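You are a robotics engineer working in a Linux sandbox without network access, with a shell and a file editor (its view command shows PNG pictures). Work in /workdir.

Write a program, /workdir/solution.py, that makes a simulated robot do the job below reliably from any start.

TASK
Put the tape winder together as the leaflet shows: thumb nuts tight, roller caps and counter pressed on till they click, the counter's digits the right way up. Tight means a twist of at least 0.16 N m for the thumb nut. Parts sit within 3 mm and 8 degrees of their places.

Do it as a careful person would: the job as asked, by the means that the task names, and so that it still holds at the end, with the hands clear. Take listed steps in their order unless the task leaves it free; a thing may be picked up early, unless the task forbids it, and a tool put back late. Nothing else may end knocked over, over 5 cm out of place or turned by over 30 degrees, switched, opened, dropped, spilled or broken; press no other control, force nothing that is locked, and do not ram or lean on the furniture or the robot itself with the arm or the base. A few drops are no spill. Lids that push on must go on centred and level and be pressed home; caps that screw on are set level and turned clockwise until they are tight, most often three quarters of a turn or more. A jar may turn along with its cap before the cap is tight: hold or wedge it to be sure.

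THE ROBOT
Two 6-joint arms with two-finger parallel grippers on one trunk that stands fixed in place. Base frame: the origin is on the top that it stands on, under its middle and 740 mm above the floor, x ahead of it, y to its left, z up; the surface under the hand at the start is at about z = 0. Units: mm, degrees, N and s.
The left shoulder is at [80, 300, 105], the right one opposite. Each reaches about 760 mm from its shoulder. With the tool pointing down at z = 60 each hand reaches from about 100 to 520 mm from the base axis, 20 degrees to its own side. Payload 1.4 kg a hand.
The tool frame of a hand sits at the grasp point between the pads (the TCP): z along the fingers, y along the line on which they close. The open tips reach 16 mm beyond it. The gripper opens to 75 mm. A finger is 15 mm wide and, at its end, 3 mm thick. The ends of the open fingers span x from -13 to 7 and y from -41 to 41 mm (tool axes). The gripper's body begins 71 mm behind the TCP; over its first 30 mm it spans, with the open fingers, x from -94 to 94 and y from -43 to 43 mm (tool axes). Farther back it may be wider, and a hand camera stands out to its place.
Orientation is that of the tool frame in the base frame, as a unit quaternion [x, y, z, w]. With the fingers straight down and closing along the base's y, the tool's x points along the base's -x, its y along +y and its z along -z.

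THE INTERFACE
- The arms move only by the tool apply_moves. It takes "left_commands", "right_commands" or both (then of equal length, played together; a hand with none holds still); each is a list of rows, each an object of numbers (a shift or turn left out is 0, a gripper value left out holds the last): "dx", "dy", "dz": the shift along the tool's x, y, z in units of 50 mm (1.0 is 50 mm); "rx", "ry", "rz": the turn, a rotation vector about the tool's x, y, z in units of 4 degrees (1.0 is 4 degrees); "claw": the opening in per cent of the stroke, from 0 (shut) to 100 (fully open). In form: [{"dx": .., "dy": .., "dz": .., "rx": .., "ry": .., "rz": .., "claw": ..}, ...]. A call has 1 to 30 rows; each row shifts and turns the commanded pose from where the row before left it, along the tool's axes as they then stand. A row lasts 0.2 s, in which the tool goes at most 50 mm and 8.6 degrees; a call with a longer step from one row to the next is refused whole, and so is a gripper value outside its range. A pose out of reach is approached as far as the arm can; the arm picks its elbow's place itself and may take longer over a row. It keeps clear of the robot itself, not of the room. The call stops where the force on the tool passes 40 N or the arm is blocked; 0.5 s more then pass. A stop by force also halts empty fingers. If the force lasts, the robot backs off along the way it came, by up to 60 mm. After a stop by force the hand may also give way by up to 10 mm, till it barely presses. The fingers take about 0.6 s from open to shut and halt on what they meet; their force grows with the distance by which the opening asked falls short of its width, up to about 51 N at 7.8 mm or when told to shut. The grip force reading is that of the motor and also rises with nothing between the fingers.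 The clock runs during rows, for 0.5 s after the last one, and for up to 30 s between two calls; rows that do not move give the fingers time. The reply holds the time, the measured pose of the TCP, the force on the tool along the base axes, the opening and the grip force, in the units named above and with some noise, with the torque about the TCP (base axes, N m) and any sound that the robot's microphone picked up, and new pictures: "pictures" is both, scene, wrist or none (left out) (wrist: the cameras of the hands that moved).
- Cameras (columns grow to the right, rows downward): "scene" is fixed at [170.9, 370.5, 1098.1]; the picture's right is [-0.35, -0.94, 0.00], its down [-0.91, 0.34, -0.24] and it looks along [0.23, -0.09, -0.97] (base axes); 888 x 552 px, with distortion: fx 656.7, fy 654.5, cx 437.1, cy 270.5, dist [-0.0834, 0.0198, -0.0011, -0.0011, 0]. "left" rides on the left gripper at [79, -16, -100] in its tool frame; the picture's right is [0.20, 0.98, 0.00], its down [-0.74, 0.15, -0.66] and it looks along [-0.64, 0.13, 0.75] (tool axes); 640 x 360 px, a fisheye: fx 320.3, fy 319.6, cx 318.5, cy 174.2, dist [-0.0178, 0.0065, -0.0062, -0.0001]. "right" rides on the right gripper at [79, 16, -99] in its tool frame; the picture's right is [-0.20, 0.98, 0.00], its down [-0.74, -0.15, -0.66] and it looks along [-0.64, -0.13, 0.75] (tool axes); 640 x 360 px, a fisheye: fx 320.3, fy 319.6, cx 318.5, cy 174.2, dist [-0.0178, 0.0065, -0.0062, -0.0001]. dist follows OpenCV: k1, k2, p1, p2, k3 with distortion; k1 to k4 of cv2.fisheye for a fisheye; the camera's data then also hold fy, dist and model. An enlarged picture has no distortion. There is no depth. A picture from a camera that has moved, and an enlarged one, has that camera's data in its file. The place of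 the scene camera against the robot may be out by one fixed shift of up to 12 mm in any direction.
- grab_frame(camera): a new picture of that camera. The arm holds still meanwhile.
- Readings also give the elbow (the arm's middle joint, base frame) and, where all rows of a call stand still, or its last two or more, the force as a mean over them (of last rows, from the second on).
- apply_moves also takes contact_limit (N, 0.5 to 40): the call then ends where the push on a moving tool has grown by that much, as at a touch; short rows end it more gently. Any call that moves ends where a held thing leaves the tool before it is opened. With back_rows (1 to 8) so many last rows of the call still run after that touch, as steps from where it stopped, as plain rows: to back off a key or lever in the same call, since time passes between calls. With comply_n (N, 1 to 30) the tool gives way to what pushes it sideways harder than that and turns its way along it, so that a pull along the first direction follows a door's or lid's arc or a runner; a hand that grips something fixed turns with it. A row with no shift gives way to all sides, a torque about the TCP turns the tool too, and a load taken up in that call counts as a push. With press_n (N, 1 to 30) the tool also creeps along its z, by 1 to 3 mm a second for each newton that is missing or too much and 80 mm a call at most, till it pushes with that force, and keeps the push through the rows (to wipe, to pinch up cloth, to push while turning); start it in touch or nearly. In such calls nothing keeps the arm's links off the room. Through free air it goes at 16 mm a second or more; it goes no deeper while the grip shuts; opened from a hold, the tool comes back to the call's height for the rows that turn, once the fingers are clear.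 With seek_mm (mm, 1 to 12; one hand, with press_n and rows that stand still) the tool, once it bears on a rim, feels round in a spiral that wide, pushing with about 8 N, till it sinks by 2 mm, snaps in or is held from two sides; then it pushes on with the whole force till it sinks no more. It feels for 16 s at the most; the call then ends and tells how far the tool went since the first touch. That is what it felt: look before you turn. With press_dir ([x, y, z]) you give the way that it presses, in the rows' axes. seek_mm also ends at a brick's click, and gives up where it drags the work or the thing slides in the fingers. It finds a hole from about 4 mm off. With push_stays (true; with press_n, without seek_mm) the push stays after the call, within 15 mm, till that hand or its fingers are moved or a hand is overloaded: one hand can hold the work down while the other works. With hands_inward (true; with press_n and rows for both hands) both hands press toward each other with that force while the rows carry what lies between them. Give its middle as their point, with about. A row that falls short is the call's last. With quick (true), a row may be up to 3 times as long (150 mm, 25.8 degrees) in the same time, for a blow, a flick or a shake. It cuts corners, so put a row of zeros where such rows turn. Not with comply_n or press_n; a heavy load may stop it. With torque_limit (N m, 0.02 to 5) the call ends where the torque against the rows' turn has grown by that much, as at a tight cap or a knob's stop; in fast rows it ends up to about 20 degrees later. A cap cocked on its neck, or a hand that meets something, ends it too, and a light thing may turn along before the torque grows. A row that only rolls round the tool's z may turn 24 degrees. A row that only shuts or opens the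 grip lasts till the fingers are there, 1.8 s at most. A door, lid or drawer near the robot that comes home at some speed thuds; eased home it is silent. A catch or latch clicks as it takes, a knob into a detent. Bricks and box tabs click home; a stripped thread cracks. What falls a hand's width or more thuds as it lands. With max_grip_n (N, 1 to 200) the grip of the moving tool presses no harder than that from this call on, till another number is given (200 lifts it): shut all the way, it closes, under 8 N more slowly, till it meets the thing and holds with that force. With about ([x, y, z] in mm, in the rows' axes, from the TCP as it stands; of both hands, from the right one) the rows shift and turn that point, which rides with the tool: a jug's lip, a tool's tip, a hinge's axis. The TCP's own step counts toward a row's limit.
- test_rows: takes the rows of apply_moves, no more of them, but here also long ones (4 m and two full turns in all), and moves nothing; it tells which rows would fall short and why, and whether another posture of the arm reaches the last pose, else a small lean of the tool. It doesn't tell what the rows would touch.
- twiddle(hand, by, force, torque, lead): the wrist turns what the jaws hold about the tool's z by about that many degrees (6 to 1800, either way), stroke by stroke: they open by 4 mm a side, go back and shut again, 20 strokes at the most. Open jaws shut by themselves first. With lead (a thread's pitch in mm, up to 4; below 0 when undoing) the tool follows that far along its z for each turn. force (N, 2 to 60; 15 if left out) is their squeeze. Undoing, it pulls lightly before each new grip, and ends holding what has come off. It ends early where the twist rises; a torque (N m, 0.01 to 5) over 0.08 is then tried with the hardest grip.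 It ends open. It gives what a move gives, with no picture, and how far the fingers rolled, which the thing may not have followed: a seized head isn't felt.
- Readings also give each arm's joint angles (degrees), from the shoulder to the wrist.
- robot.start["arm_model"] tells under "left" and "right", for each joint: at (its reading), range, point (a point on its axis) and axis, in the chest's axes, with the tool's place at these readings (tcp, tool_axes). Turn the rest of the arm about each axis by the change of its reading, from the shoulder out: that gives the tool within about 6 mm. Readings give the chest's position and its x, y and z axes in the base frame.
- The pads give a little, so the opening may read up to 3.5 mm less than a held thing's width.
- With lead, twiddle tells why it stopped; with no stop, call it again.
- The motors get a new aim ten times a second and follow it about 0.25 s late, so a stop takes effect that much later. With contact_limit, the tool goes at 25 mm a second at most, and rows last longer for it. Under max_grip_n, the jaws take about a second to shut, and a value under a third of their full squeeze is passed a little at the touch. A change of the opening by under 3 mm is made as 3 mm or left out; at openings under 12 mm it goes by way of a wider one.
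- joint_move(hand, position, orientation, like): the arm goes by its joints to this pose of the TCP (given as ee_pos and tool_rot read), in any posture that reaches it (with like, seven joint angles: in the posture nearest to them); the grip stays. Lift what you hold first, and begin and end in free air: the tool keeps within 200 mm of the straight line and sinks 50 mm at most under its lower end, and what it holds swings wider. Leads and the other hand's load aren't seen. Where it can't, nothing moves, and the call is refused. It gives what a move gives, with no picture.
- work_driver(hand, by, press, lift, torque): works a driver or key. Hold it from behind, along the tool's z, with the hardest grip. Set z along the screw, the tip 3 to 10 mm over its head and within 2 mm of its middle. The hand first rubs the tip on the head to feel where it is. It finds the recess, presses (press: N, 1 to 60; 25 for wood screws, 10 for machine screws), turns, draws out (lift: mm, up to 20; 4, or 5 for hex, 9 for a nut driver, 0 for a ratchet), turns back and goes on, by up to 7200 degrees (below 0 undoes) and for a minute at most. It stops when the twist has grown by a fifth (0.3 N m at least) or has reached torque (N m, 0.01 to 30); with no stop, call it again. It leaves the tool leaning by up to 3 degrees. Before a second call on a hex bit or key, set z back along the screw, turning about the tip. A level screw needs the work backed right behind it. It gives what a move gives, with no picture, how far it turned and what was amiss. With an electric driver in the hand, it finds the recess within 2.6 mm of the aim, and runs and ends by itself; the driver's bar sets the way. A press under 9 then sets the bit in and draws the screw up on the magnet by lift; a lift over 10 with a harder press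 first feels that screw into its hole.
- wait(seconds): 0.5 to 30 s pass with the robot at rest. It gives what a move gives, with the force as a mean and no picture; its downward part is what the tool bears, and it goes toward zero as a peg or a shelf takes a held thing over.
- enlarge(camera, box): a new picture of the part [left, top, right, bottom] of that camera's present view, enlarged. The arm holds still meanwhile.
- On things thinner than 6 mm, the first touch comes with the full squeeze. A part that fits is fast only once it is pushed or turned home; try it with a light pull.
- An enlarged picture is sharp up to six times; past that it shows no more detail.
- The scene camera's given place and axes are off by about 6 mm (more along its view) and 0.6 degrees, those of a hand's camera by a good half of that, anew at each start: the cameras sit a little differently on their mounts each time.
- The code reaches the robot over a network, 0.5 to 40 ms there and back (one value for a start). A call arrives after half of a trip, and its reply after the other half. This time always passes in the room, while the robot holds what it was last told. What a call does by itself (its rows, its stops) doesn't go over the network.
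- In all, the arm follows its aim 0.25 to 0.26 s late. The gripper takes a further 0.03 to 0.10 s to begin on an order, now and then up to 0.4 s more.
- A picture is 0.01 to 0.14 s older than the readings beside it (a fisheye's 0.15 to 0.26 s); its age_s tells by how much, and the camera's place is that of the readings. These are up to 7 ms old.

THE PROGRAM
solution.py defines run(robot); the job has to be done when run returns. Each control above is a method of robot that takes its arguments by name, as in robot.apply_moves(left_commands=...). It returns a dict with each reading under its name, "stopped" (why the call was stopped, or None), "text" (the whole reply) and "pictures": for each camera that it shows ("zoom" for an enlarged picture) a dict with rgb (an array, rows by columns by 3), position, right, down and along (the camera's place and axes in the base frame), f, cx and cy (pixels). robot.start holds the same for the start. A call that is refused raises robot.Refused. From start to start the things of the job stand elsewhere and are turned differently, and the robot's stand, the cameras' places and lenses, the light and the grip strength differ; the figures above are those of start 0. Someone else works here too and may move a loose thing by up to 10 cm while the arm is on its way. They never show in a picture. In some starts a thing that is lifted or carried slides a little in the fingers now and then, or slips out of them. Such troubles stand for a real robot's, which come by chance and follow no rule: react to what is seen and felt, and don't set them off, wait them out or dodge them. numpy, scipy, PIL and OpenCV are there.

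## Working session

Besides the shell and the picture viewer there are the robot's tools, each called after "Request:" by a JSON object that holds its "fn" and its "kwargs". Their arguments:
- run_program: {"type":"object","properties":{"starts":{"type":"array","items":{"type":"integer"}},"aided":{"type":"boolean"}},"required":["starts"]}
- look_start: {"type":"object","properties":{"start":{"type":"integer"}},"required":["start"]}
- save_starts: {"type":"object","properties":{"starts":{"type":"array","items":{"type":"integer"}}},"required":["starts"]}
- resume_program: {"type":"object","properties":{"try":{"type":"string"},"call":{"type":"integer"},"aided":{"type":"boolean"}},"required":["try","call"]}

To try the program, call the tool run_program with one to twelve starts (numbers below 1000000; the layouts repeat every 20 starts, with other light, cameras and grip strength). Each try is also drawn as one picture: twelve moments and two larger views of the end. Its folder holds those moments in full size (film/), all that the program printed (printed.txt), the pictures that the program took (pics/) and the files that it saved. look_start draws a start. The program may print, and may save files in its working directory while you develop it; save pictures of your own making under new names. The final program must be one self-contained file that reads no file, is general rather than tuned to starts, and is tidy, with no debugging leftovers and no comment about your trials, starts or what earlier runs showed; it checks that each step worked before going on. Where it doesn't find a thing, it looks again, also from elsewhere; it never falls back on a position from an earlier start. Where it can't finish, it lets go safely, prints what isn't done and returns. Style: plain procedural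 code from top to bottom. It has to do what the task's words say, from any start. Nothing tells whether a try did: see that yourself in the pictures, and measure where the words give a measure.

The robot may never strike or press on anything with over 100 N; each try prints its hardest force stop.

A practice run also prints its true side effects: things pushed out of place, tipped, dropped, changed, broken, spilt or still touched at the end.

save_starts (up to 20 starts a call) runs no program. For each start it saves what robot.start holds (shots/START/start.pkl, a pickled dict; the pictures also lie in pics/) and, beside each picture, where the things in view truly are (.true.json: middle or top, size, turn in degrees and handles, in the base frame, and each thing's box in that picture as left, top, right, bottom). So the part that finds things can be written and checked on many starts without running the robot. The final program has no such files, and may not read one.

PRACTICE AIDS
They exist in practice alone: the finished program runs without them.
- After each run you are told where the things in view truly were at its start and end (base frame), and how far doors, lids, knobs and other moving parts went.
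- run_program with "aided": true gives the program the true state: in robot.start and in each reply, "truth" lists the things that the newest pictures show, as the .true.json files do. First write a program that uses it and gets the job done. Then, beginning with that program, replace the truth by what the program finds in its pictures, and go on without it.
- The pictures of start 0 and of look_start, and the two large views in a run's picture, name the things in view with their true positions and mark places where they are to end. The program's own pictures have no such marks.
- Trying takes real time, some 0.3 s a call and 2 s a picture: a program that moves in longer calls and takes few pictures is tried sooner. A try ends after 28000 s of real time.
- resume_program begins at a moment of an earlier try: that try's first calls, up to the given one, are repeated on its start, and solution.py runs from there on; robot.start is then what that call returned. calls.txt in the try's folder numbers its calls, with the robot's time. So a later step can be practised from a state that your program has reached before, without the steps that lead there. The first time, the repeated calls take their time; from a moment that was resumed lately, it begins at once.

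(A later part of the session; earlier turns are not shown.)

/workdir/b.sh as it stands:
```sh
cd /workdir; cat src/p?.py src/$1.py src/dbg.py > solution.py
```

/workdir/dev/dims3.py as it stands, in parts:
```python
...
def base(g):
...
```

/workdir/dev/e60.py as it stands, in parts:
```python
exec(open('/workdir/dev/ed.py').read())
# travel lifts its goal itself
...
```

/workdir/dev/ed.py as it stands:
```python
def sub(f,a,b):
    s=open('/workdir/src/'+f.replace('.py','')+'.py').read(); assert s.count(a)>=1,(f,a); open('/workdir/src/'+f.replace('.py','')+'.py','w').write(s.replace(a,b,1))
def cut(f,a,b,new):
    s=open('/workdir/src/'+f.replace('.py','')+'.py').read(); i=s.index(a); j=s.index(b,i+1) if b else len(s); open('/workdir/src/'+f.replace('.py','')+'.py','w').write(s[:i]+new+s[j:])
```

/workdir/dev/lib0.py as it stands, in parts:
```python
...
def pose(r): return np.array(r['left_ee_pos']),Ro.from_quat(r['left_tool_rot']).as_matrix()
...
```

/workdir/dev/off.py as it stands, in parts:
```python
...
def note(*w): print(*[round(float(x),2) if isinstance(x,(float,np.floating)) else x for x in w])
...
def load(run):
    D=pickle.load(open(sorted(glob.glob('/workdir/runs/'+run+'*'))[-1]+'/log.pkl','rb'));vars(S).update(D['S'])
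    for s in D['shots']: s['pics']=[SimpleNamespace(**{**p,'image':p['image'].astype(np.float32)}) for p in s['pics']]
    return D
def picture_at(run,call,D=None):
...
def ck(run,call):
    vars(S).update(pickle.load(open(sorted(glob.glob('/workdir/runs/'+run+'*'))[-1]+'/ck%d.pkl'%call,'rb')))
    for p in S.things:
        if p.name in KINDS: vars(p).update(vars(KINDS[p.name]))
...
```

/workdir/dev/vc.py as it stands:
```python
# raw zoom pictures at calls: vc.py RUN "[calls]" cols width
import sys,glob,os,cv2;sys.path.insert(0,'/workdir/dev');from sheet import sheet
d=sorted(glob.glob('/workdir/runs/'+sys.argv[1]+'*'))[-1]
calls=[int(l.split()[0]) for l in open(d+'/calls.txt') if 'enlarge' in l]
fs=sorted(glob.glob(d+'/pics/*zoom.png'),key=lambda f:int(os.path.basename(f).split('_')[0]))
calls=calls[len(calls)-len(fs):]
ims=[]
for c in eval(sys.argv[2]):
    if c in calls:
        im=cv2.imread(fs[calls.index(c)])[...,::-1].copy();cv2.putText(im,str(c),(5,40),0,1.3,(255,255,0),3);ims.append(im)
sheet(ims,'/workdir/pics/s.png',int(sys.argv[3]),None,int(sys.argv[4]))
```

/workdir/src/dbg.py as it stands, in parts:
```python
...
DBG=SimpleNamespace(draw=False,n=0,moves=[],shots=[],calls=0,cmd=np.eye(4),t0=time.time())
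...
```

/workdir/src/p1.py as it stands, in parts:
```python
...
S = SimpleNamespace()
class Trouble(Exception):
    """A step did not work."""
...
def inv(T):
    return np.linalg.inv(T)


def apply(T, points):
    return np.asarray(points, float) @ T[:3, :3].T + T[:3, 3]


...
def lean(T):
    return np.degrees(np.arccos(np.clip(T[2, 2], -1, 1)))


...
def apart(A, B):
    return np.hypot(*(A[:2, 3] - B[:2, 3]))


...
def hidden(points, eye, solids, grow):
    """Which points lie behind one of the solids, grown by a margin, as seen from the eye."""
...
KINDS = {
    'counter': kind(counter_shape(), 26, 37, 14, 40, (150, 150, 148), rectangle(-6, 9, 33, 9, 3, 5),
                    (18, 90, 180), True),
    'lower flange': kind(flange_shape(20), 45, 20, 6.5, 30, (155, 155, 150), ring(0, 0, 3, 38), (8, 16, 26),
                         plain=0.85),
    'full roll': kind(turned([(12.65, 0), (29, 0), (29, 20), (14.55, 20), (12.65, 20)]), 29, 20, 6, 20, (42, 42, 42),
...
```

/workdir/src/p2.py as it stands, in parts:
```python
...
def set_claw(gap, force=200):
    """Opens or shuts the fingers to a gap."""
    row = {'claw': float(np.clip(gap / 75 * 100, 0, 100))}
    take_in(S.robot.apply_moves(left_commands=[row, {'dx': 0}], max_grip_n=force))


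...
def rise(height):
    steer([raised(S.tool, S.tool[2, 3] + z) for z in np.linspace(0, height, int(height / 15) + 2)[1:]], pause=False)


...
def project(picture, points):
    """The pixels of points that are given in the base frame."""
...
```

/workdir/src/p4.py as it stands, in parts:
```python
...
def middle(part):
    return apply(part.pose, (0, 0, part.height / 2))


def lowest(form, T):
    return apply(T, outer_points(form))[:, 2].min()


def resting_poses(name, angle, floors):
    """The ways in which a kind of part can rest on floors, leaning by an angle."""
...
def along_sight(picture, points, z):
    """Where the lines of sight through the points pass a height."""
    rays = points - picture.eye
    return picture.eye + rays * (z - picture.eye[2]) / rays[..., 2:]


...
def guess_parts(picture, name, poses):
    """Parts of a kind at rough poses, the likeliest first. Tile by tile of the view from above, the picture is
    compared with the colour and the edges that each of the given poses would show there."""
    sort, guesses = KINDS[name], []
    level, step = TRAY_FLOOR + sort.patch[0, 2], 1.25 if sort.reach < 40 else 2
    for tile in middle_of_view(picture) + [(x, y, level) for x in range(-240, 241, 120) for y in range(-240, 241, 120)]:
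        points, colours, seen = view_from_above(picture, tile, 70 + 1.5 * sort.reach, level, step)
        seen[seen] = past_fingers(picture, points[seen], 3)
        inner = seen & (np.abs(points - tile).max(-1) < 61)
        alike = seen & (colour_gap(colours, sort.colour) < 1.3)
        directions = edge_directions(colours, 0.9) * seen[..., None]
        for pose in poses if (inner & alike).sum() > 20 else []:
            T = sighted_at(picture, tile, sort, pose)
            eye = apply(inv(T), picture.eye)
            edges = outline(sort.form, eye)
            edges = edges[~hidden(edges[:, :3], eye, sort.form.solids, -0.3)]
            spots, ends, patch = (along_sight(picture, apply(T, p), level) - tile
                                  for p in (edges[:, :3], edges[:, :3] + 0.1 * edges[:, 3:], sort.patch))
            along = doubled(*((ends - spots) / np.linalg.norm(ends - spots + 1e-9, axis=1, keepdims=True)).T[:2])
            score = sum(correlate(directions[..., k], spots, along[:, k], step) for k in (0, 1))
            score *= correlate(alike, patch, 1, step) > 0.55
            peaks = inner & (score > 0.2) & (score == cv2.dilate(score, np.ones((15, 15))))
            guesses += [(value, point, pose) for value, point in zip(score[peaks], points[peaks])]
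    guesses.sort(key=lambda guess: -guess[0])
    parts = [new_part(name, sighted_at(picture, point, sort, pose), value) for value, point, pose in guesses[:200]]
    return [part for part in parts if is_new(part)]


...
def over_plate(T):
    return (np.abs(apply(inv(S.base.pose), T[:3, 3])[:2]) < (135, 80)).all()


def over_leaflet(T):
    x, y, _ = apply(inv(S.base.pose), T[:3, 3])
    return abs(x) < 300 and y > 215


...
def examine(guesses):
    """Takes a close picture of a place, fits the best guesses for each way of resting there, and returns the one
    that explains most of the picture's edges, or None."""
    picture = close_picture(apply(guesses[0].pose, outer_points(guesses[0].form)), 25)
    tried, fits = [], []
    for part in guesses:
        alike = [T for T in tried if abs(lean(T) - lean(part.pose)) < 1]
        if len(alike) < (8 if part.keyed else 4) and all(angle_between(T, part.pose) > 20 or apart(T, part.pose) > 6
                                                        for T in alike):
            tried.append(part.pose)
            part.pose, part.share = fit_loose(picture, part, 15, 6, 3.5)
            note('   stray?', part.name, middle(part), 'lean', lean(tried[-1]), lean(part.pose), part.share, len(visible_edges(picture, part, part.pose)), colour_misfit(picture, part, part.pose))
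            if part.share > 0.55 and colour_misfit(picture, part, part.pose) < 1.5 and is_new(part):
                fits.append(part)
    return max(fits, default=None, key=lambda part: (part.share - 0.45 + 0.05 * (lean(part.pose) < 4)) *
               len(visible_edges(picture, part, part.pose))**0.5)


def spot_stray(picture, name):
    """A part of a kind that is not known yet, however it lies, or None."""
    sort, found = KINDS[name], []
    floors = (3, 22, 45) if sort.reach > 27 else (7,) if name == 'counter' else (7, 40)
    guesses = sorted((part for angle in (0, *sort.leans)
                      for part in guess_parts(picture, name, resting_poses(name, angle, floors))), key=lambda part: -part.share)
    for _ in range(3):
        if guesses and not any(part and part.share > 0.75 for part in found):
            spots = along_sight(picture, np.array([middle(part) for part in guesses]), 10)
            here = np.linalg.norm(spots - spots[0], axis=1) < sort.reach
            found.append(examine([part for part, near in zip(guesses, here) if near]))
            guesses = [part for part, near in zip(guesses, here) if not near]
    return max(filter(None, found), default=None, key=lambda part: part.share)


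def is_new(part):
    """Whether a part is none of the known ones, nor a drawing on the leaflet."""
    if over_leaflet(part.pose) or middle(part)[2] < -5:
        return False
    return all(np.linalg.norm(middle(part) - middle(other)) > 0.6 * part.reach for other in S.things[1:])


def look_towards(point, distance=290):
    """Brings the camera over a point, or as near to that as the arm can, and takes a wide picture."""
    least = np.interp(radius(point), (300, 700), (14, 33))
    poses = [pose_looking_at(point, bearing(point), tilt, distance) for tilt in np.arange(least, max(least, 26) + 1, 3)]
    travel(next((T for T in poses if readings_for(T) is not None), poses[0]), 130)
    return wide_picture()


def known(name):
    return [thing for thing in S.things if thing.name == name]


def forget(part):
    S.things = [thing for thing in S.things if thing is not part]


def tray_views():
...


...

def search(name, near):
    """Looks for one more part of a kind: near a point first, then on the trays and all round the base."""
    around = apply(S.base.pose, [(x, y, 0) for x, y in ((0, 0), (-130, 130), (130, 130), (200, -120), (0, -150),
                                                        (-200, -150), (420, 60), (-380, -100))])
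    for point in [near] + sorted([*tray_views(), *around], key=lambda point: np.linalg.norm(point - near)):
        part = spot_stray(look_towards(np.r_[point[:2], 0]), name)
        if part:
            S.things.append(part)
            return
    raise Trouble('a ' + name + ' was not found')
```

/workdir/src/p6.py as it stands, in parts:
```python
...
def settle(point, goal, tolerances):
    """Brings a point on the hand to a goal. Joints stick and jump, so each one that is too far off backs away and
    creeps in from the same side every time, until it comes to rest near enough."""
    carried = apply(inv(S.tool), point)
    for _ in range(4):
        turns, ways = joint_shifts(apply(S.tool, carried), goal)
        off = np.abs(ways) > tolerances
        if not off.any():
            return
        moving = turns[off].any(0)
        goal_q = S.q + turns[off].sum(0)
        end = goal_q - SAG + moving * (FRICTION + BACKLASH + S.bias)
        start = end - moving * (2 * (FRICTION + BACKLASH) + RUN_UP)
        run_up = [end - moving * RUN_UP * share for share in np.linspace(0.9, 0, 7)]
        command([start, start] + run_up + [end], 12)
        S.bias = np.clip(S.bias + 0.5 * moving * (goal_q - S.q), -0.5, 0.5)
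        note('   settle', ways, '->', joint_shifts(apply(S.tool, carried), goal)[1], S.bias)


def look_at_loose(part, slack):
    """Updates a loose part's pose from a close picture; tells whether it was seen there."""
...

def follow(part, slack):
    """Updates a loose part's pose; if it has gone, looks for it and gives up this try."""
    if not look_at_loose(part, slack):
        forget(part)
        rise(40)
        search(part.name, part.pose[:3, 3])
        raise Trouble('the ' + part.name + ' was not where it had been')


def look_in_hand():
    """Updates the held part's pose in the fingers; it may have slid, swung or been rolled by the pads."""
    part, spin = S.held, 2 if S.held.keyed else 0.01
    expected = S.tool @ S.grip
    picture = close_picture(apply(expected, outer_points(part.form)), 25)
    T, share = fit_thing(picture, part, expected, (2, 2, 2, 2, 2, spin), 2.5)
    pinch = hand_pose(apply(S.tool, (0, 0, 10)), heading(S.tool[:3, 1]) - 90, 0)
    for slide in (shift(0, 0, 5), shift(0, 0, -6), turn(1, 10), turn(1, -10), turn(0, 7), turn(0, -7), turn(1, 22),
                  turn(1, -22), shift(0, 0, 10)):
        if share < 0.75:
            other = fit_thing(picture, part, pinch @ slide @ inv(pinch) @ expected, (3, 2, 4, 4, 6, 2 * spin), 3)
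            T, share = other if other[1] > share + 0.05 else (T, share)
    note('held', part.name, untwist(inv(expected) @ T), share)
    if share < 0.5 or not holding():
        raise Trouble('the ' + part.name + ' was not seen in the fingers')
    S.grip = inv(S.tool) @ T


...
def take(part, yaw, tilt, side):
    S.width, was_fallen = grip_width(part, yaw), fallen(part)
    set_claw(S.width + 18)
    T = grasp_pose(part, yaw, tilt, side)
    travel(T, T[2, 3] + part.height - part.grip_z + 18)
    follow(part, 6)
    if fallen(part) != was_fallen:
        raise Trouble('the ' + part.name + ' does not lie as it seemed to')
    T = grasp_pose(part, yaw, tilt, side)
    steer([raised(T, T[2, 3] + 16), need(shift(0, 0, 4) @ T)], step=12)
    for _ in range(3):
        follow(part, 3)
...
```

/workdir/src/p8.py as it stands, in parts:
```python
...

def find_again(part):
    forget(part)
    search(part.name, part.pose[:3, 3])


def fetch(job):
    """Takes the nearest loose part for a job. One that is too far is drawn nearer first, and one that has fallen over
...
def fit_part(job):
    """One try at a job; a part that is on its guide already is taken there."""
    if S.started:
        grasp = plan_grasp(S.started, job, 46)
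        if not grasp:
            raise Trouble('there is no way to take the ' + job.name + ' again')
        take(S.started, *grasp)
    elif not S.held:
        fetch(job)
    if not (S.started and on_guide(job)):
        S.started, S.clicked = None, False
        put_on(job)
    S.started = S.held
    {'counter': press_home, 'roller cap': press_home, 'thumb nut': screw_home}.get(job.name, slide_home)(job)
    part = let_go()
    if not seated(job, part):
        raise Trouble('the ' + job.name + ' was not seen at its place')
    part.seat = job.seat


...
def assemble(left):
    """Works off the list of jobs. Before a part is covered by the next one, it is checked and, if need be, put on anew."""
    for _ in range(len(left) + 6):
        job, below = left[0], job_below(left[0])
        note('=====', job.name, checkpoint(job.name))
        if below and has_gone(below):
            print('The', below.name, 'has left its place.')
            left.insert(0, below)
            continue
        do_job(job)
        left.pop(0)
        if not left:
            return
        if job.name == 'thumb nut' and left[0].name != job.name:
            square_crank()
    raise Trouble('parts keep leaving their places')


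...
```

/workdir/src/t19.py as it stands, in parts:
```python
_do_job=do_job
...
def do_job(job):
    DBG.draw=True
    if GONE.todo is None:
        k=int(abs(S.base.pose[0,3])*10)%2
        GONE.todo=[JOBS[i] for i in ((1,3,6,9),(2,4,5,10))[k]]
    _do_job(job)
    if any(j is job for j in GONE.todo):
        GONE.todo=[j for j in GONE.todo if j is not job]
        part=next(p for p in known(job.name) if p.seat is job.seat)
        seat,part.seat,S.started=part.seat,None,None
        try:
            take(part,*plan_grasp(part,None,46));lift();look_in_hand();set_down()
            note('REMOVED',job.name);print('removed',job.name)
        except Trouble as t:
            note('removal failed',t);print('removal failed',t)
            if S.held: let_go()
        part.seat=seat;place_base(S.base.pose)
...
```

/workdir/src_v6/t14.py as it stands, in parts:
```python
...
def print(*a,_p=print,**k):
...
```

View /workdir/pics/s.png

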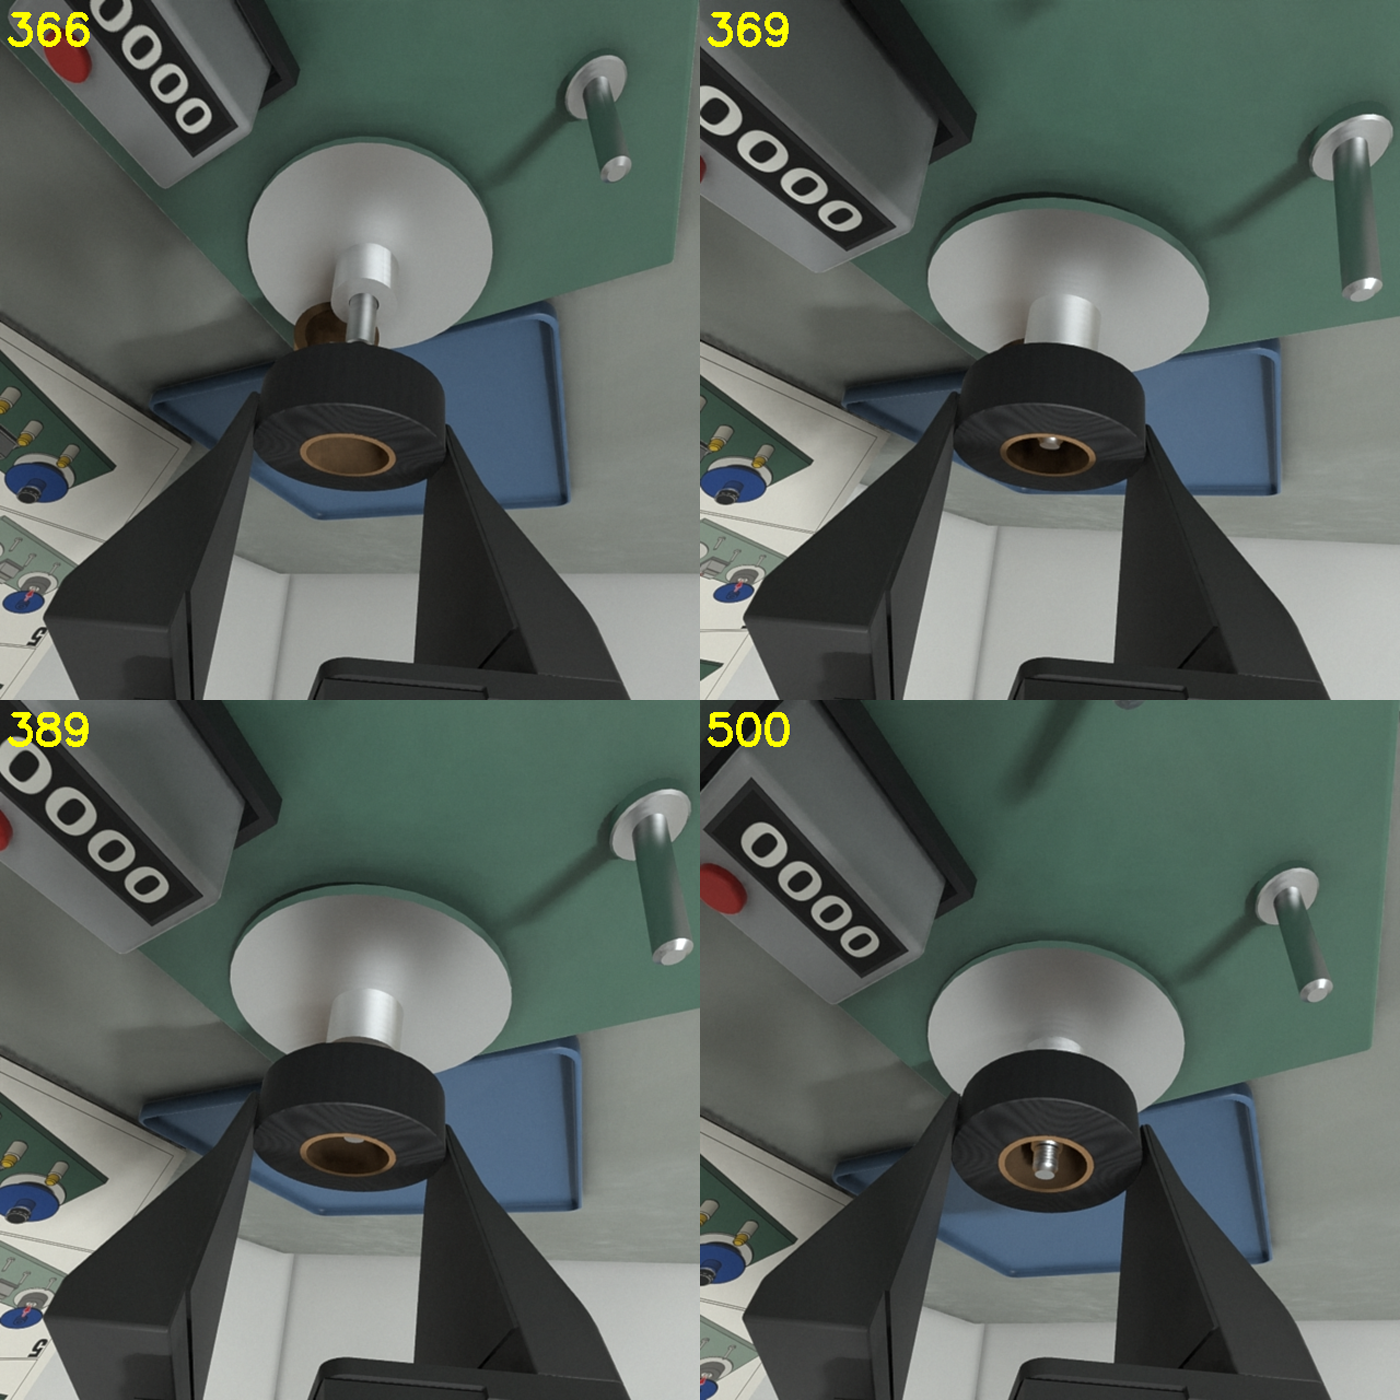

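```bash
cd /workdir && grep -n "=====\|TROUBLE\|REMOVED" runs/051_start73/log.txt | tail -16 | head -6;  sed 's/np.float64//g' runs/051_start73/log.txt | awk '/REMOVED guide/{f=1} f' | awk '!/stray/ || ($(NF-2)>0.6)' | grep -v "settle\|base \[" | cut -c1-150 | sed -n '22,75p'; echo; sed 's/np.float64//g' runs/051_start72/log.txt | awk '/REMOVED full/{f=1} f' | awk '!/stray/ || ($(NF-2)>0.6)' | grep -v "settle\|base \[" | cut -c1-150 | tail -22
```

```text
899:[839] ===== guide roller None
925:[867] ===== guide roller None
947:[891] ===== roller cap None
954:[903] ===== guide roller None
1052:[945] TROUBLE the fingers did not close on the guide roller
1067:[964] TROUBLE the guide roller was not where it had been
[874] grasp miss [ 0.27 -0.15 -0.34  0.7  -0.23 -0.35]
[875] gap 19.6 20 16.9
[877] held guide roller [0.27 0.59 0.06 2.13 0.59 0.  ] 0.9
[880] held? [-0.09 -0.08 -0.01 -0.04  0.05  0.  ] 0.86
[882] held? [-0.09 -0.09  0.01 -0.06  0.04 -0.  ] 0.88
[882] line up [ 1.32 10.48 -0.55] askew 0.43
[884] held? [-0.08 -0.07 -0.02 -0.02  0.1  -0.  ] 0.91
[884] line up [-0.19  6.52 -0.72] askew 0.57
[885] lowered [  1.12   0.04  26.04  -4.06   2.11 139.81] inside 32.0 [-1.4, -1.5, -0.3]
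[886] down [  0.4   -0.67   8.81  -0.83   0.47 139.89] [0.6, 0.1, 1.7]
[887] down [  0.41  -0.48   0.14  -0.2    0.25 139.76] [0.3, -0.3, 6.9]
[891] on seat guide roller [ 0.6  -0.53  0.6  -0.09  0.14  0.  ] 0.94 0.27
[891] ===== roller cap None
[895] on seat guide roller [-0.08  0.09  5.14 -0.    0.18  0.  ] 0.2 1.77
[899] on seat guide roller [ 0.18 -0.15  5.25 -0.04  0.66  0.  ] 0.24 1.86
[903] on seat guide roller [-0.1   0.05  4.73 -0.39  0.81 -0.  ] 0.24 1.7
[903] ===== guide roller None
[908]    stray? guide roller [381.6  359.93  30.52] lean 0.0 0.09 0.98 56 0.27
[914]    stray? guide roller [381.27 360.25  30.72] lean 0.0 0.04 0.98 59 0.39
[919]    stray? guide roller [326.93 326.4   30.02] lean 0.0 0.52 0.98 59 0.28
[920]    stray? guide roller [381.74 359.84  30.16] lean 0.0 0.52 0.98 55 9
[920]    stray? guide roller [385.79 359.89  18.43] lean 45.0 45.17 0.73 26 9
[930] tray [634.86 476.92   0.     0.     0.    45.  ] 0.66
[930] righting guide roller ((51.11643161497422), (-64.26689750643078), 15, 20)
[930] righting guide roller ((51.11643161497422), (-64.26689750643078), 15, 20)
[934] loose guide roller [625.7  253.63  12.23] moved [-0.28  0.65  2.52] lean 42.5 0.56 0.36
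[936] loose guide roller [628.69 253.12  13.7 ] moved [ 2.99 -0.51  1.46] lean 35.78 0.6 0.64
[941] loose guide roller [632.29 251.49  14.27] moved [ 3.6  -1.63  0.57] lean 32.7 0.57 0.92
[943] grasp miss [-0.54 -1.46  0.65 -1.58 30.09 14.43]
[944] gap 0.0 20 0.1
[945] TROUBLE the fingers did not close on the guide roller
[947] plan guide roller ((-4.84520519866565), 40, 0) 12.88
[951] loose guide roller [629.88 258.75  12.32] moved [-2.42  7.26 -1.95] lean 34.41 0.15 0.53
[964] TROUBLE the guide roller was not where it had been
[969] tray [632.9  478.23   0.     0.     0.    45.  ] 0.69
[969] righting guide roller ((43.502831710799974), (112.65584247405852), -15, -10)
[969] righting guide roller ((43.502831710799974), (112.65584247405852), -15, -10)
[980] TROUBLE the guide roller was not where it had been
[985] tray [629.21 472.26   0.     0.     0.    48.  ] 0.42
[985] righting guide roller ((29.44735738722197), (-48.3864475441835), 20, 0)
[985] righting guide roller ((29.44735738722197), (-48.3864475441835), 20, 0)
[989] loose guide roller [545.09 182.7   52.93] moved [2.01 2.98 0.24] lean 47.27 0.68 1.03
[991] loose guide roller [542.94 188.53  50.2 ] moved [-2.15  5.82 -2.73] lean 42.78 0.68 0.95
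[995] grasp miss [-0.45  1.8  -3.61 -0.79 -1.56  0.71]
[996] gap 0.0 20 11.2
[997] TROUBLE the fingers did not close on the guide roller
[1002] tray [634.79 478.56   0.     0.     0.    45.  ] 0.45
[1002] righting guide roller ((23.06089376896576), (-45.735420963140236), 20, 0)
[1002] righting guide roller ((23.06089376896576), (-45.735420963140236), 20, 0)
[1006] loose guide roller [542.69 188.92  52.06] moved [-0.25  0.4   1.85] lean 49.2 0.65 1.01
[1008] loose guide roller [540.47 188.08  49.99] moved [-2.21 -0.85 -2.06] lean 41.45 0.68 1.11
[1009] grasp miss [ 1.11  0.47  0.8  -0.42 -0.47  0.07]
[1010] gap 0.0 20 11.0
[1011] TROUBLE the fingers did not close on the guide roller

[524] loose full roll [574.49 476.54  73.56] moved [-0.08  0.32  0.41] lean 90.32 0.73 0.95
[526] loose full roll [573.69 474.84  74.27] moved [-0.79 -1.7   0.71] lean 90.49 0.76 0.63
[530] grasp miss [ 1.37 -0.32 -1.66  0.39  0.    0.23]
[531] gap 0.0 58 0.0
[532] TROUBLE the fingers did not close on the full roll
[537] tray [658.38 430.58   0.     0.     0.    45.  ] 0.71
[537] righting full roll ((27.356628996408944), (134.95240273044615), -40, 0)
[537] righting full roll ((27.356628996408944), (134.95240273044615), -40, 0)
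[541] loose full roll [573.34 475.25  73.92] moved [-0.36  0.41 -0.35] lean 90.26 0.73 1.02
[543] loose full roll [573.85 474.52  73.99] moved [ 0.51 -0.73  0.07] lean 90.35 0.73 0.68
[545] grasp miss [-0.16  1.35  1.8  -0.03 -0.17  0.09]
[546] gap 0.0 58 0.0
[547] TROUBLE the fingers did not close on the full roll
[552] tray [663.72 430.37   0.     0.     0.    45.  ] 0.75
[552] righting full roll ((27.36018968756948), (134.95083340906325), -40, 0)
[552] righting full roll ((27.36018968756948), (134.95083340906325), -40, 0)
[556] loose full roll [573.11 475.03  74.01] moved [-0.73  0.51  0.02] lean 90.32 0.73 1.03
[558] loose full roll [572.89 474.94  74.63] moved [-0.22 -0.09  0.62] lean 90.32 0.73 0.78
[559] grasp miss [0.45 1.31 1.57 0.32 0.03 0.48]
[560] gap 0.6 58 0.1
[561] TROUBLE the fingers did not close on the full roll
[564] real s 1135.51 sim t 1068.3
```

```bash
cd /workdir && grep -n "enlarge" runs/051_start73/calls.txt | awk '{split($1,a,":"); if (a[2]>903 && a[2]<935) printf "%s ", a[2]}'; echo;  sed 's/np.float64//g' runs/051_start73/log.txt | awk '{n=substr($1,2)+0} n>903 && n<930' | awk '{print $1}' | uniq -c | tr '\n' ' '; python3 dev/vc.py 051_start73 "[912,915,926,934,989]" 3 560
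```

```text
906 907 908 909 912 913 914 915 918 919 920 921 924 925 926 927 930 934 
     10 [907]      10 [908]       4 [909]      10 [913]      10 [914]       4 [915]      10 [919]      10 [920]       4 [921]       4 [925]       4 [926]       3 [927] 
```

View /workdir/pics/s.png

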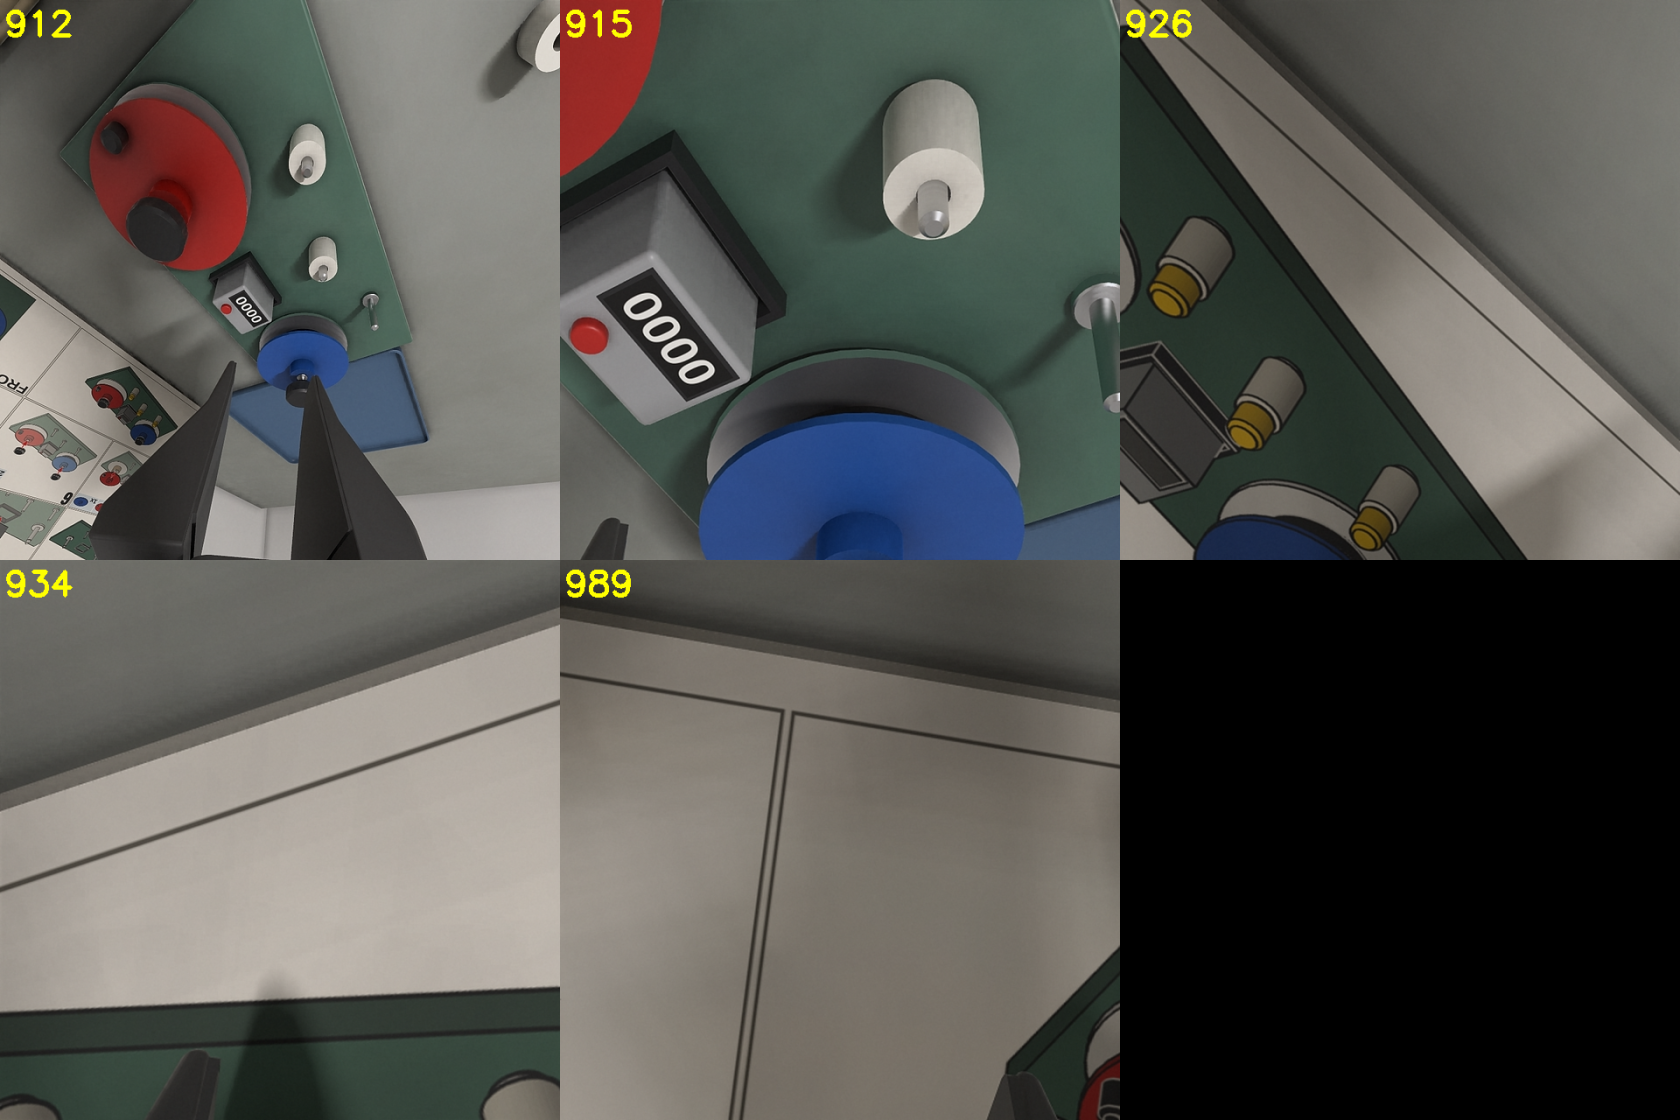

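```bash
cd /workdir && cat > dev/q10.py <<'EOF'
exec(open('/workdir/dev/off.py').read())
DBG.draw=False
run='051_start73';D=load(run);ck(run,903)
print([(t.name,t.pose[:3,3].round()) for t in S.things if 'roller' in t.name])
p=picture_at(run,918,D)
name='guide roller';sort=KINDS[name]
g=sorted((part for angle in (0,*sort.leans) for part in guess_parts(p,name,resting_poses(name,angle,(7,40)))),key=lambda p:-p.share)
seen=[]
for x in g:
    s=along_sight(p,middle(x),10)
    if all(np.linalg.norm(s-o)>10 for o in seen):
        seen.append(s);print(middle(x).round(),round(lean(x.pose)),round(x.share,2),project(p,middle(x)).round())
    if len(seen)>9: break
EOF
python3 dev/q10.py | head -20; python3 dev/vc.py 051_start73 "[918]" 1 700
```

```text
[('guide roller', array([383., 361.,  16.])), ('guide roller', array([328., 327.,  16.])), ('roller cap', array([162., 140.,   4.])), ('roller cap', array([202., 176.,   3.])), ('roller cap', array([242., 213.,   3.]))]
[334. 325.  19.] 0 0.84 [145. 242.]
[392. 361.  19.] 0 0.7 [166. 338.]
[341. 325.  23.] 45 0.67 [139. 255.]
[255. 426.  23.] 45 0.66 [353. 258.]
[400. 333.  56.] 45 0.55 [107. 354.]
[398. 362.  23.] 45 0.53 [163. 347.]
[245. 421.  23.] 45 0.51 [358. 238.]
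[378. 360.  23.] 45 0.5 [170. 328.]
[428. 316.  23.] 45 0.49 [ 89. 337.]
[431. 314.  50.] 90 0.48 [ 69. 361.]
```

View /workdir/pics/s.png

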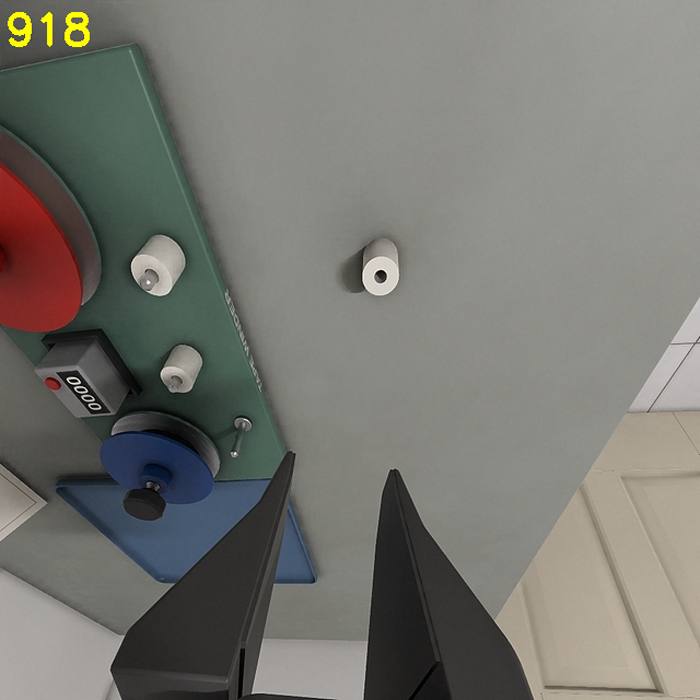

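```bash
cd /workdir && cat > dev/e61.py <<'EOF'
exec(open('/workdir/dev/ed.py').read())
cut('p4','def is_new(part):','def look_towards','''def is_new(picture, part):
    """Whether a part is none of the known ones, nor a drawing on the leaflet, and has something to rest on."""
    others, below = S.things[1:], along_sight(picture, middle(part)[None], -10)
    if any(hidden(apply(inv(twin.pose), below), apply(inv(twin.pose), picture.eye), twin.form.solids, 0)[0]
           for twin in known(part.name)):
        return False
    borne = (over_plate(part.pose) or lowest(part.form, part.pose) < 25 or
             any(apart(part.pose, other.pose) < part.reach + other.reach for other in others))
    return (borne and middle(part)[2] > -5 and not over_leaflet(part.pose) and
            all(np.linalg.norm(middle(part) - middle(other)) > 0.6 * part.reach for other in others))


''')
sub('p4','return [part for part in parts if is_new(part)]','return [part for part in parts if is_new(picture, part)]')
sub('p4','< 1.5 and is_new(part):\n','< 1.5 and is_new(picture, part):\n')
sub('p4','''    that explains most of the picture's edges, or None."""''','''    that explains most of the picture's edges, or None. A place where a part was missed before counts for less."""''')
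sub('p4','''                fits.append(part)
''','''                part.share -= 0.12 * sum(np.linalg.norm(middle(part) - place) < 15 for place in S.misses)
                fits.append(part)
''')
sub('p4','''    for _ in range(3):
        if guesses and not any(part and part.share > 0.75 for part in found):''','''    for _ in range(4):
        if guesses and not any(part and part.share > 0.75 for part in found):''')
cut('p4','def search(name, near):',None,'''def search(name, near):
    """Looks for one more part of a kind: near a point first, then on the trays and all round the base. One that is
    not seen clearly is taken only if there is no better."""
    around = apply(S.base.pose, [(x, y, 0) for x, y in ((0, 0), (-130, 130), (130, 130), (200, -120), (0, -150),
                                                        (-200, -150), (420, 60), (-380, -100))])
    found = []
    for point in [near] + sorted([*tray_views(), *around], key=lambda point: np.linalg.norm(point - near)):
        if not any(part.share > 0.72 for part in found):
            found += filter(None, [spot_stray(look_towards(np.r_[point[:2], 0]), name)])
            note('search', name, point, [(middle(part), part.share) for part in found])
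    if not found:
        raise Trouble('a ' + name + ' was not found')
    S.things.append(max(found, key=lambda part: part.share))


def find_again(part):
    forget(part)
    search(part.name, part.pose[:3, 3])
''')
sub('p8','''def find_again(part):
    forget(part)
    search(part.name, part.pose[:3, 3])


''','')
cut('p6','def follow(part, slack):','def look_in_hand','''def miss(part, why):
    """Gives up this try at a part that is not as it seemed, after looking for it anew."""
    if part is not S.started:
        S.misses.append(middle(part))
        rise(40)
        find_again(part)
    raise Trouble(why)


def follow(part, slack):
    if not look_at_loose(part, slack):
        miss(part, 'the ' + part.name + ' was not where it had been')


''')
sub('p6','''        set_claw(S.width + 18)
        raise Trouble('the fingers did not close on the ' + part.name)''','''        set_claw(S.width + 18)
        miss(part, 'the fingers did not close on the ' + part.name)''')
sub('p8','''    S.started, S.clicked = None, False
    for S.attempt''','''    S.started, S.clicked, S.misses = None, False, []
    for S.attempt''')
sub('p8','for _ in range(len(left) + 6):','for _ in range(2 * len(left)):')
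EOF
python3 dev/e61.py && sh b.sh t0 && python3 -c "import solution" && cat > dev/q11.py <<'EOF'
exec(open('/workdir/dev/off.py').read())
DBG.draw=False
for run,c,calls,name in (('051_start73',903,(906,918,924),'guide roller'),('051_start75',432,(439,),'full roll')):
  D=load(run);ck(run,c);S.misses=[]
  for call in calls:
    p=picture_at(run,call,D);t=time.time()
    sort=KINDS[name];floors = (3, 22, 45) if sort.reach > 27 else (7, 40)
    g=sorted((part for angle in (0,*sort.leans) for part in guess_parts(p,name,resting_poses(name,angle,floors))),key=lambda p:-p.share)
    seen=[];print(call,time.time()-t)
    for x in g:
        s=along_sight(p,middle(x),10)
        if all(np.linalg.norm(s-o)>sort.reach for o in seen):
            seen.append(s);print('  ',middle(x).round(),round(lean(x.pose)),round(x.share,2),project(p,middle(x)).round(),[(round(lean(y.pose)),round(y.share,2)) for y in g if lean(y.pose)<1 and np.linalg.norm(along_sight(p,middle(y),10)-s)<sort.reach][:2])
        if len(seen)>4: break
EOF
python3 dev/q11.py | head -40
```

```text
906 8.32087254524231
   [631. 250.  23.] 45 0.52 [193. 456.] []
   [449. 318.  17.] 90 0.51 [284. 346.] []
   [611. 241.  23.] 45 0.51 [185. 445.] []
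   [270. 407.  17.] 90 0.5 [577.  78.] []
   [542. 172.  23.] 45 0.49 [104. 387.] []
918 8.108587980270386
   [255. 426.  23.] 45 0.66 [353. 258.] [(0, np.float32(0.63))]
   [400. 333.  56.] 45 0.55 [107. 354.] []
   [245. 421.  23.] 45 0.51 [358. 238.] [(0, np.float32(0.63))]
   [428. 316.  23.] 45 0.49 [ 89. 337.] []
   [431. 314.  50.] 90 0.48 [ 69. 361.] [(0, np.float32(0.29)), (0, np.float32(0.25))]
924 8.833977222442627
   [623. 247.  23.] 45 0.55 [178. 312.] []
   [606. 237.  23.] 45 0.52 [160. 288.] []
   [660. 285.  23.] 45 0.49 [230. 357.] []
   [567. 189.  23.] 45 0.41 [ 59. 208.] []
   [559. 335.  23.] 45 0.39 [319. 271.] []
439 16.30085253715515
   [553. 102.  51.] 90 0.59 [ 80. 416.] []
   [508. 429.  32.] 90 0.54 [449. 427.] []
   [373. 249.  32.] 90 0.53 [257. 221.] []
   [355. 208.  32.] 90 0.51 [174. 161.] []
   [359. 174.  74.] 90 0.51 [ 64. 191.] [(0, np.float32(0.26))]
```

```bash
cd /workdir && python3 - <<'EOF'
import json,glob,numpy as np
for d in sorted(glob.glob('shots/*'),key=lambda s:int(s.split('/')[1])):
    things={}
    for f in glob.glob(d+'/pics/*.true.json'):
        j=json.load(open(f))
        L=j if isinstance(j,list) else j.get('things',j)
        for t in L: things[t['name']]=t
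    if d.endswith('/0'): print(list(things)); print([t for n,t in things.items() if 'leaf' in n or 'sheet' in n])
    b=things.get('winder base');l=[t for n,t in things.items() if 'leaf' in n]
    if b and l:
        a=np.radians(b['turn']) if 'turn' in b else None
        if a is None: print(b);break
        v=np.array(l[0]['middle'][:2])-b['middle'][:2]
        print(d,np.round([v@[np.cos(a),np.sin(a)],v@[-np.sin(a),np.cos(a)]]),l[0].get('size'),l[0]['turn']-b['turn'])
EOF
```

```text
['winder base', 'lower flange', 'full roll', 'upper flange', 'empty core', 'crank flange', 'guide roller', 'thumb nut', 'roller cap', 'counter']
[]
```

```bash
cd /workdir && sed -i 's/((1,3,6,9),(2,4,5,10))/((1,5,9),(3,6,10))/' src/t19.py && sed -i 's/k=int(abs(S.base.pose\[0,3\])\*10)%2/k=int(abs(S.base.pose[0,3])*10)%2/' src/t19.py && sed -i 's/((1,5,9),(3,6,10))/((1,4,9),(3,6,10))/' src/t19.py && sh b.sh t19
```

```text
(no output)
```

Request:
{"fn": "run_program", "kwargs": {"starts": [72,73,75]}}

```text
start 72: the program ran to its end; ended at 1381 s after 823 calls; force stops 0; side effects: none; picture: runs/052_start72/film.png
truly, at the start (base frame, mm): winder base middle [430.0, 302.0, 34.0], turned -134.0 degrees; lower flange middle [778.0, 445.0, 14.0], turned -135.0 degrees; lower flange middle [693.0, 361.0, 14.0], turned -135.0 degrees; full roll middle [701.0, 539.0, 14.0], turned -135.0 degrees; upper flange middle [375.0, 42.0, 12.0], turned -135.0 degrees; empty core middle [647.0, 484.0, 14.0], turned -135.0 degrees; crank flange middle [290.0, -42.0, 12.0], turned -135.0 degrees; guide roller middle [331.0, 120.0, 16.0], turned -135.0 degrees; guide roller middle [293.0, 82.0, 16.0], turned -135.0 degrees; guide roller middle [255.0, 44.0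, 16.0], turned -135.0 degrees; thumb nut middle [170.0, 47.0, 13.0], turned 135.0 degrees; thumb nut middle [214.0, 3.0, 13.0], turned 135.0 degrees; roller cap middle [287.0, 164.0, 11.0], turned 135.0 degrees; roller cap middle [249.0, 126.0, 11.0], turned 135.0 degrees; roller cap middle [211.0, 88.0, 11.0], turned 135.0 degrees; counter middle [595.0, 433.0, 23.0], turned -135.0 degrees
truly, at the end (base frame, mm): winder base middle [429.0, 302.0, 34.0], turned -134.0 degrees; lower flange middle [383.0, 226.0, 28.0], turned -141.0 degrees; lower flange middle [503.0, 349.0, 28.0], turned -126.0 degrees; full roll middle [503.0, 349.0, 31.0], turned -149.0 degrees; upper flange middle [503.0, 350.0, 49.0], turned -91.0 degrees; empty core middle [383.0, 226.0, 31.0], turned -166.0 degrees; crank flange middle [383.0, 227.0, 49.0], turned -134.0 degrees; guide roller middle [344.0, 298.0, 30.0], turned -107.0 degrees; guide roller middle [431.0, 387.0, 30.0], turned -77.0 degrees; guide roller middle [400.0, 330.0, 30.0], turned -71.0 degrees; thumb nut middle [384.0, 227.0, 75.0], turned 168.0 degrees; thumb nut middle [504.0, 350.0, 75.0], turned -158.0 degrees; roller cap middle [345.0, 298.0, 50.0], turned 172.0 degrees; roller cap middle [431.0, 387.0, 50.0], turned -169.0 degrees; roller cap middle [401.0, 330.0, 50.0], turned -162.0 degrees; counter middle [451.0, 281.0, 33.0], turned -134.0 degrees
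Trying again: the counter was not where it had been
removed empty core
The empty core has left its place.
removed crank flange
The crank flange has left its place.
Trying again: the crank flange cannot be put on as it lies in the fingers
Trying again: the crank flange cannot be put on as it lies in the fingers
removed guide roller
The guide roller has left its place.
The tape winder is put together.

start 73: the program ran to its end; ended at 1263 s after 770 calls; force stops 0; side effects: none; picture: runs/052_start73/film.png
truly, at the start (base frame, mm): winder base middle [418.0, 322.0, 34.0], turned -133.0 degrees; lower flange middle [742.0, 481.0, 14.0], turned -135.0 degrees; lower flange middle [658.0, 396.0, 14.0], turned -135.0 degrees; full roll middle [666.0, 574.0, 14.0], turned -135.0 degrees; upper flange middle [330.0, 75.0, 12.0], turned -138.0 degrees; empty core middle [612.0, 520.0, 14.0], turned -135.0 degrees; crank flange middle [241.0, -5.0, 12.0], turned -138.0 degrees; guide roller middle [291.0, 155.0, 16.0], turned -138.0 degrees; guide roller middle [250.0, 119.0, 16.0], turned -138.0 degrees; guide roller middle [210.0, 83.0, 16.0], turned -138.0 degrees; thumb nut middle [126.0, 90.0, 13.0], turned 132.0 degrees; thumb nut middle [167.0, 44.0, 13.0], turned 132.0 degrees; roller cap middle [249.0, 201.0, 11.0], turned 132.0 degrees; roller cap middle [209.0, 165.0, 11.0], turned 132.0 degrees; roller cap middle [169.0, 129.0, 11.0], turned 132.0 degrees; counter middle [560.0, 468.0, 23.0], turned -135.0 degrees
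truly, at the end (base frame, mm): winder base middle [418.0, 322.0, 34.0], turned -133.0 degrees; lower flange middle [374.0, 246.0, 28.0], turned -139.0 degrees; lower flange middle [491.0, 372.0, 28.0], turned -138.0 degrees; full roll middle [491.0, 373.0, 31.0], turned -121.0 degrees; upper flange middle [491.0, 372.0, 49.0], turned -89.0 degrees; empty core middle [374.0, 245.0, 31.0], turned 168.0 degrees; crank flange middle [374.0, 245.0, 49.0], turned -133.0 degrees; guide roller middle [333.0, 316.0, 30.0], turned -169.0 degrees; guide roller middle [417.0, 407.0, 30.0], turned -78.0 degrees; guide roller middle [388.0, 349.0, 30.0], turned -79.0 degrees; thumb nut middle [374.0, 245.0, 75.0], turned -180.0 degrees; thumb nut middle [491.0, 372.0, 75.0], turned -161.0 degrees; roller cap middle [333.0, 316.0, 50.0], turned 174.0 degrees; roller cap middle [417.0, 407.0, 50.0], turned 179.0 degrees; roller cap middle [388.0, 349.0, 50.0], turned 172.0 degrees; counter middle [440.0, 302.0, 33.0], turned -132.0 degrees
removed empty core
The empty core has left its place.
removed crank flange
The crank flange has left its place.
Trying again: the crank flange cannot be put on as it lies in the fingers
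Trying again: the crank flange cannot be put on as it lies in the fingers
removed guide roller
The guide roller has left its place.
The tape winder is put together.

start 75: the program ran to its end; ended at 1272 s after 802 calls; force stops 0; side effects: none; picture: runs/052_start75/film.png
truly, at the start (base frame, mm): winder base middle [435.0, 291.0, 34.0], turned -133.0 degrees; lower flange middle [778.0, 445.0, 14.0], turned -135.0 degrees; lower flange middle [693.0, 361.0, 14.0], turned -135.0 degrees; full roll middle [701.0, 539.0, 14.0], turned -135.0 degrees; upper flange middle [375.0, 42.0, 12.0], turned -135.0 degrees; empty core middle [647.0, 484.0, 14.0], turned -135.0 degrees; crank flange middle [290.0, -42.0, 12.0], turned -135.0 degrees; guide roller middle [331.0, 120.0, 16.0], turned -135.0 degrees; guide roller middle [293.0, 82.0, 16.0], turned -135.0 degrees; guide roller middle [255.0, 44.0, 16.0], turned -135.0 degrees; thumb nut middle [170.0, 47.0, 13.0], turned 135.0 degrees; thumb nut middle [214.0, 3.0, 13.0], turned 135.0 degrees; roller cap middle [287.0, 164.0, 11.0], turned 135.0 degrees; roller cap middle [249.0, 126.0, 11.0], turned 135.0 degrees; roller cap middle [211.0, 88.0, 11.0], turned 135.0 degrees; counter middle [595.0, 433.0, 23.0], turned -135.0 degrees
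truly, at the end (base frame, mm): winder base middle [435.0, 291.0, 34.0], turned -133.0 degrees; lower flange middle [391.0, 215.0, 28.0], turned -149.0 degrees; lower flange middle [508.0, 340.0, 28.0], turned -135.0 degrees; full roll middle [508.0, 340.0, 31.0], turned -128.0 degrees; upper flange middle [508.0, 341.0, 49.0], turned -89.0 degrees; empty core middle [392.0, 215.0, 31.0], turned -145.0 degrees; crank flange middle [392.0, 215.0, 49.0], turned -137.0 degrees; guide roller middle [350.0, 286.0, 30.0], turned -105.0 degrees; guide roller middle [434.0, 376.0, 30.0], turned -84.0 degrees; guide roller middle [405.0, 318.0, 30.0], turned -72.0 degrees; thumb nut middle [391.0, 215.0, 75.0], turned 150.0 degrees; thumb nut middle [508.0, 341.0, 75.0], turned -156.0 degrees; roller cap middle [351.0, 285.0, 50.0], turned 163.0 degrees; roller cap middle [435.0, 376.0, 50.0], turned -175.0 degrees; roller cap middle [406.0, 319.0, 50.0], turned -161.0 degrees; counter middle [457.0, 271.0, 33.0], turned -132.0 degrees
removed empty core
The empty core has left its place.
removed crank flange
The crank flange has left its place.
removed guide roller
The guide roller has left its place.
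The tape winder is put together.
```

```bash
cd /workdir && cat >> src/t14.py <<'EOF'
def has_gone(job): return False
EOF
sh b.sh t14
```

```text
(no output)
```

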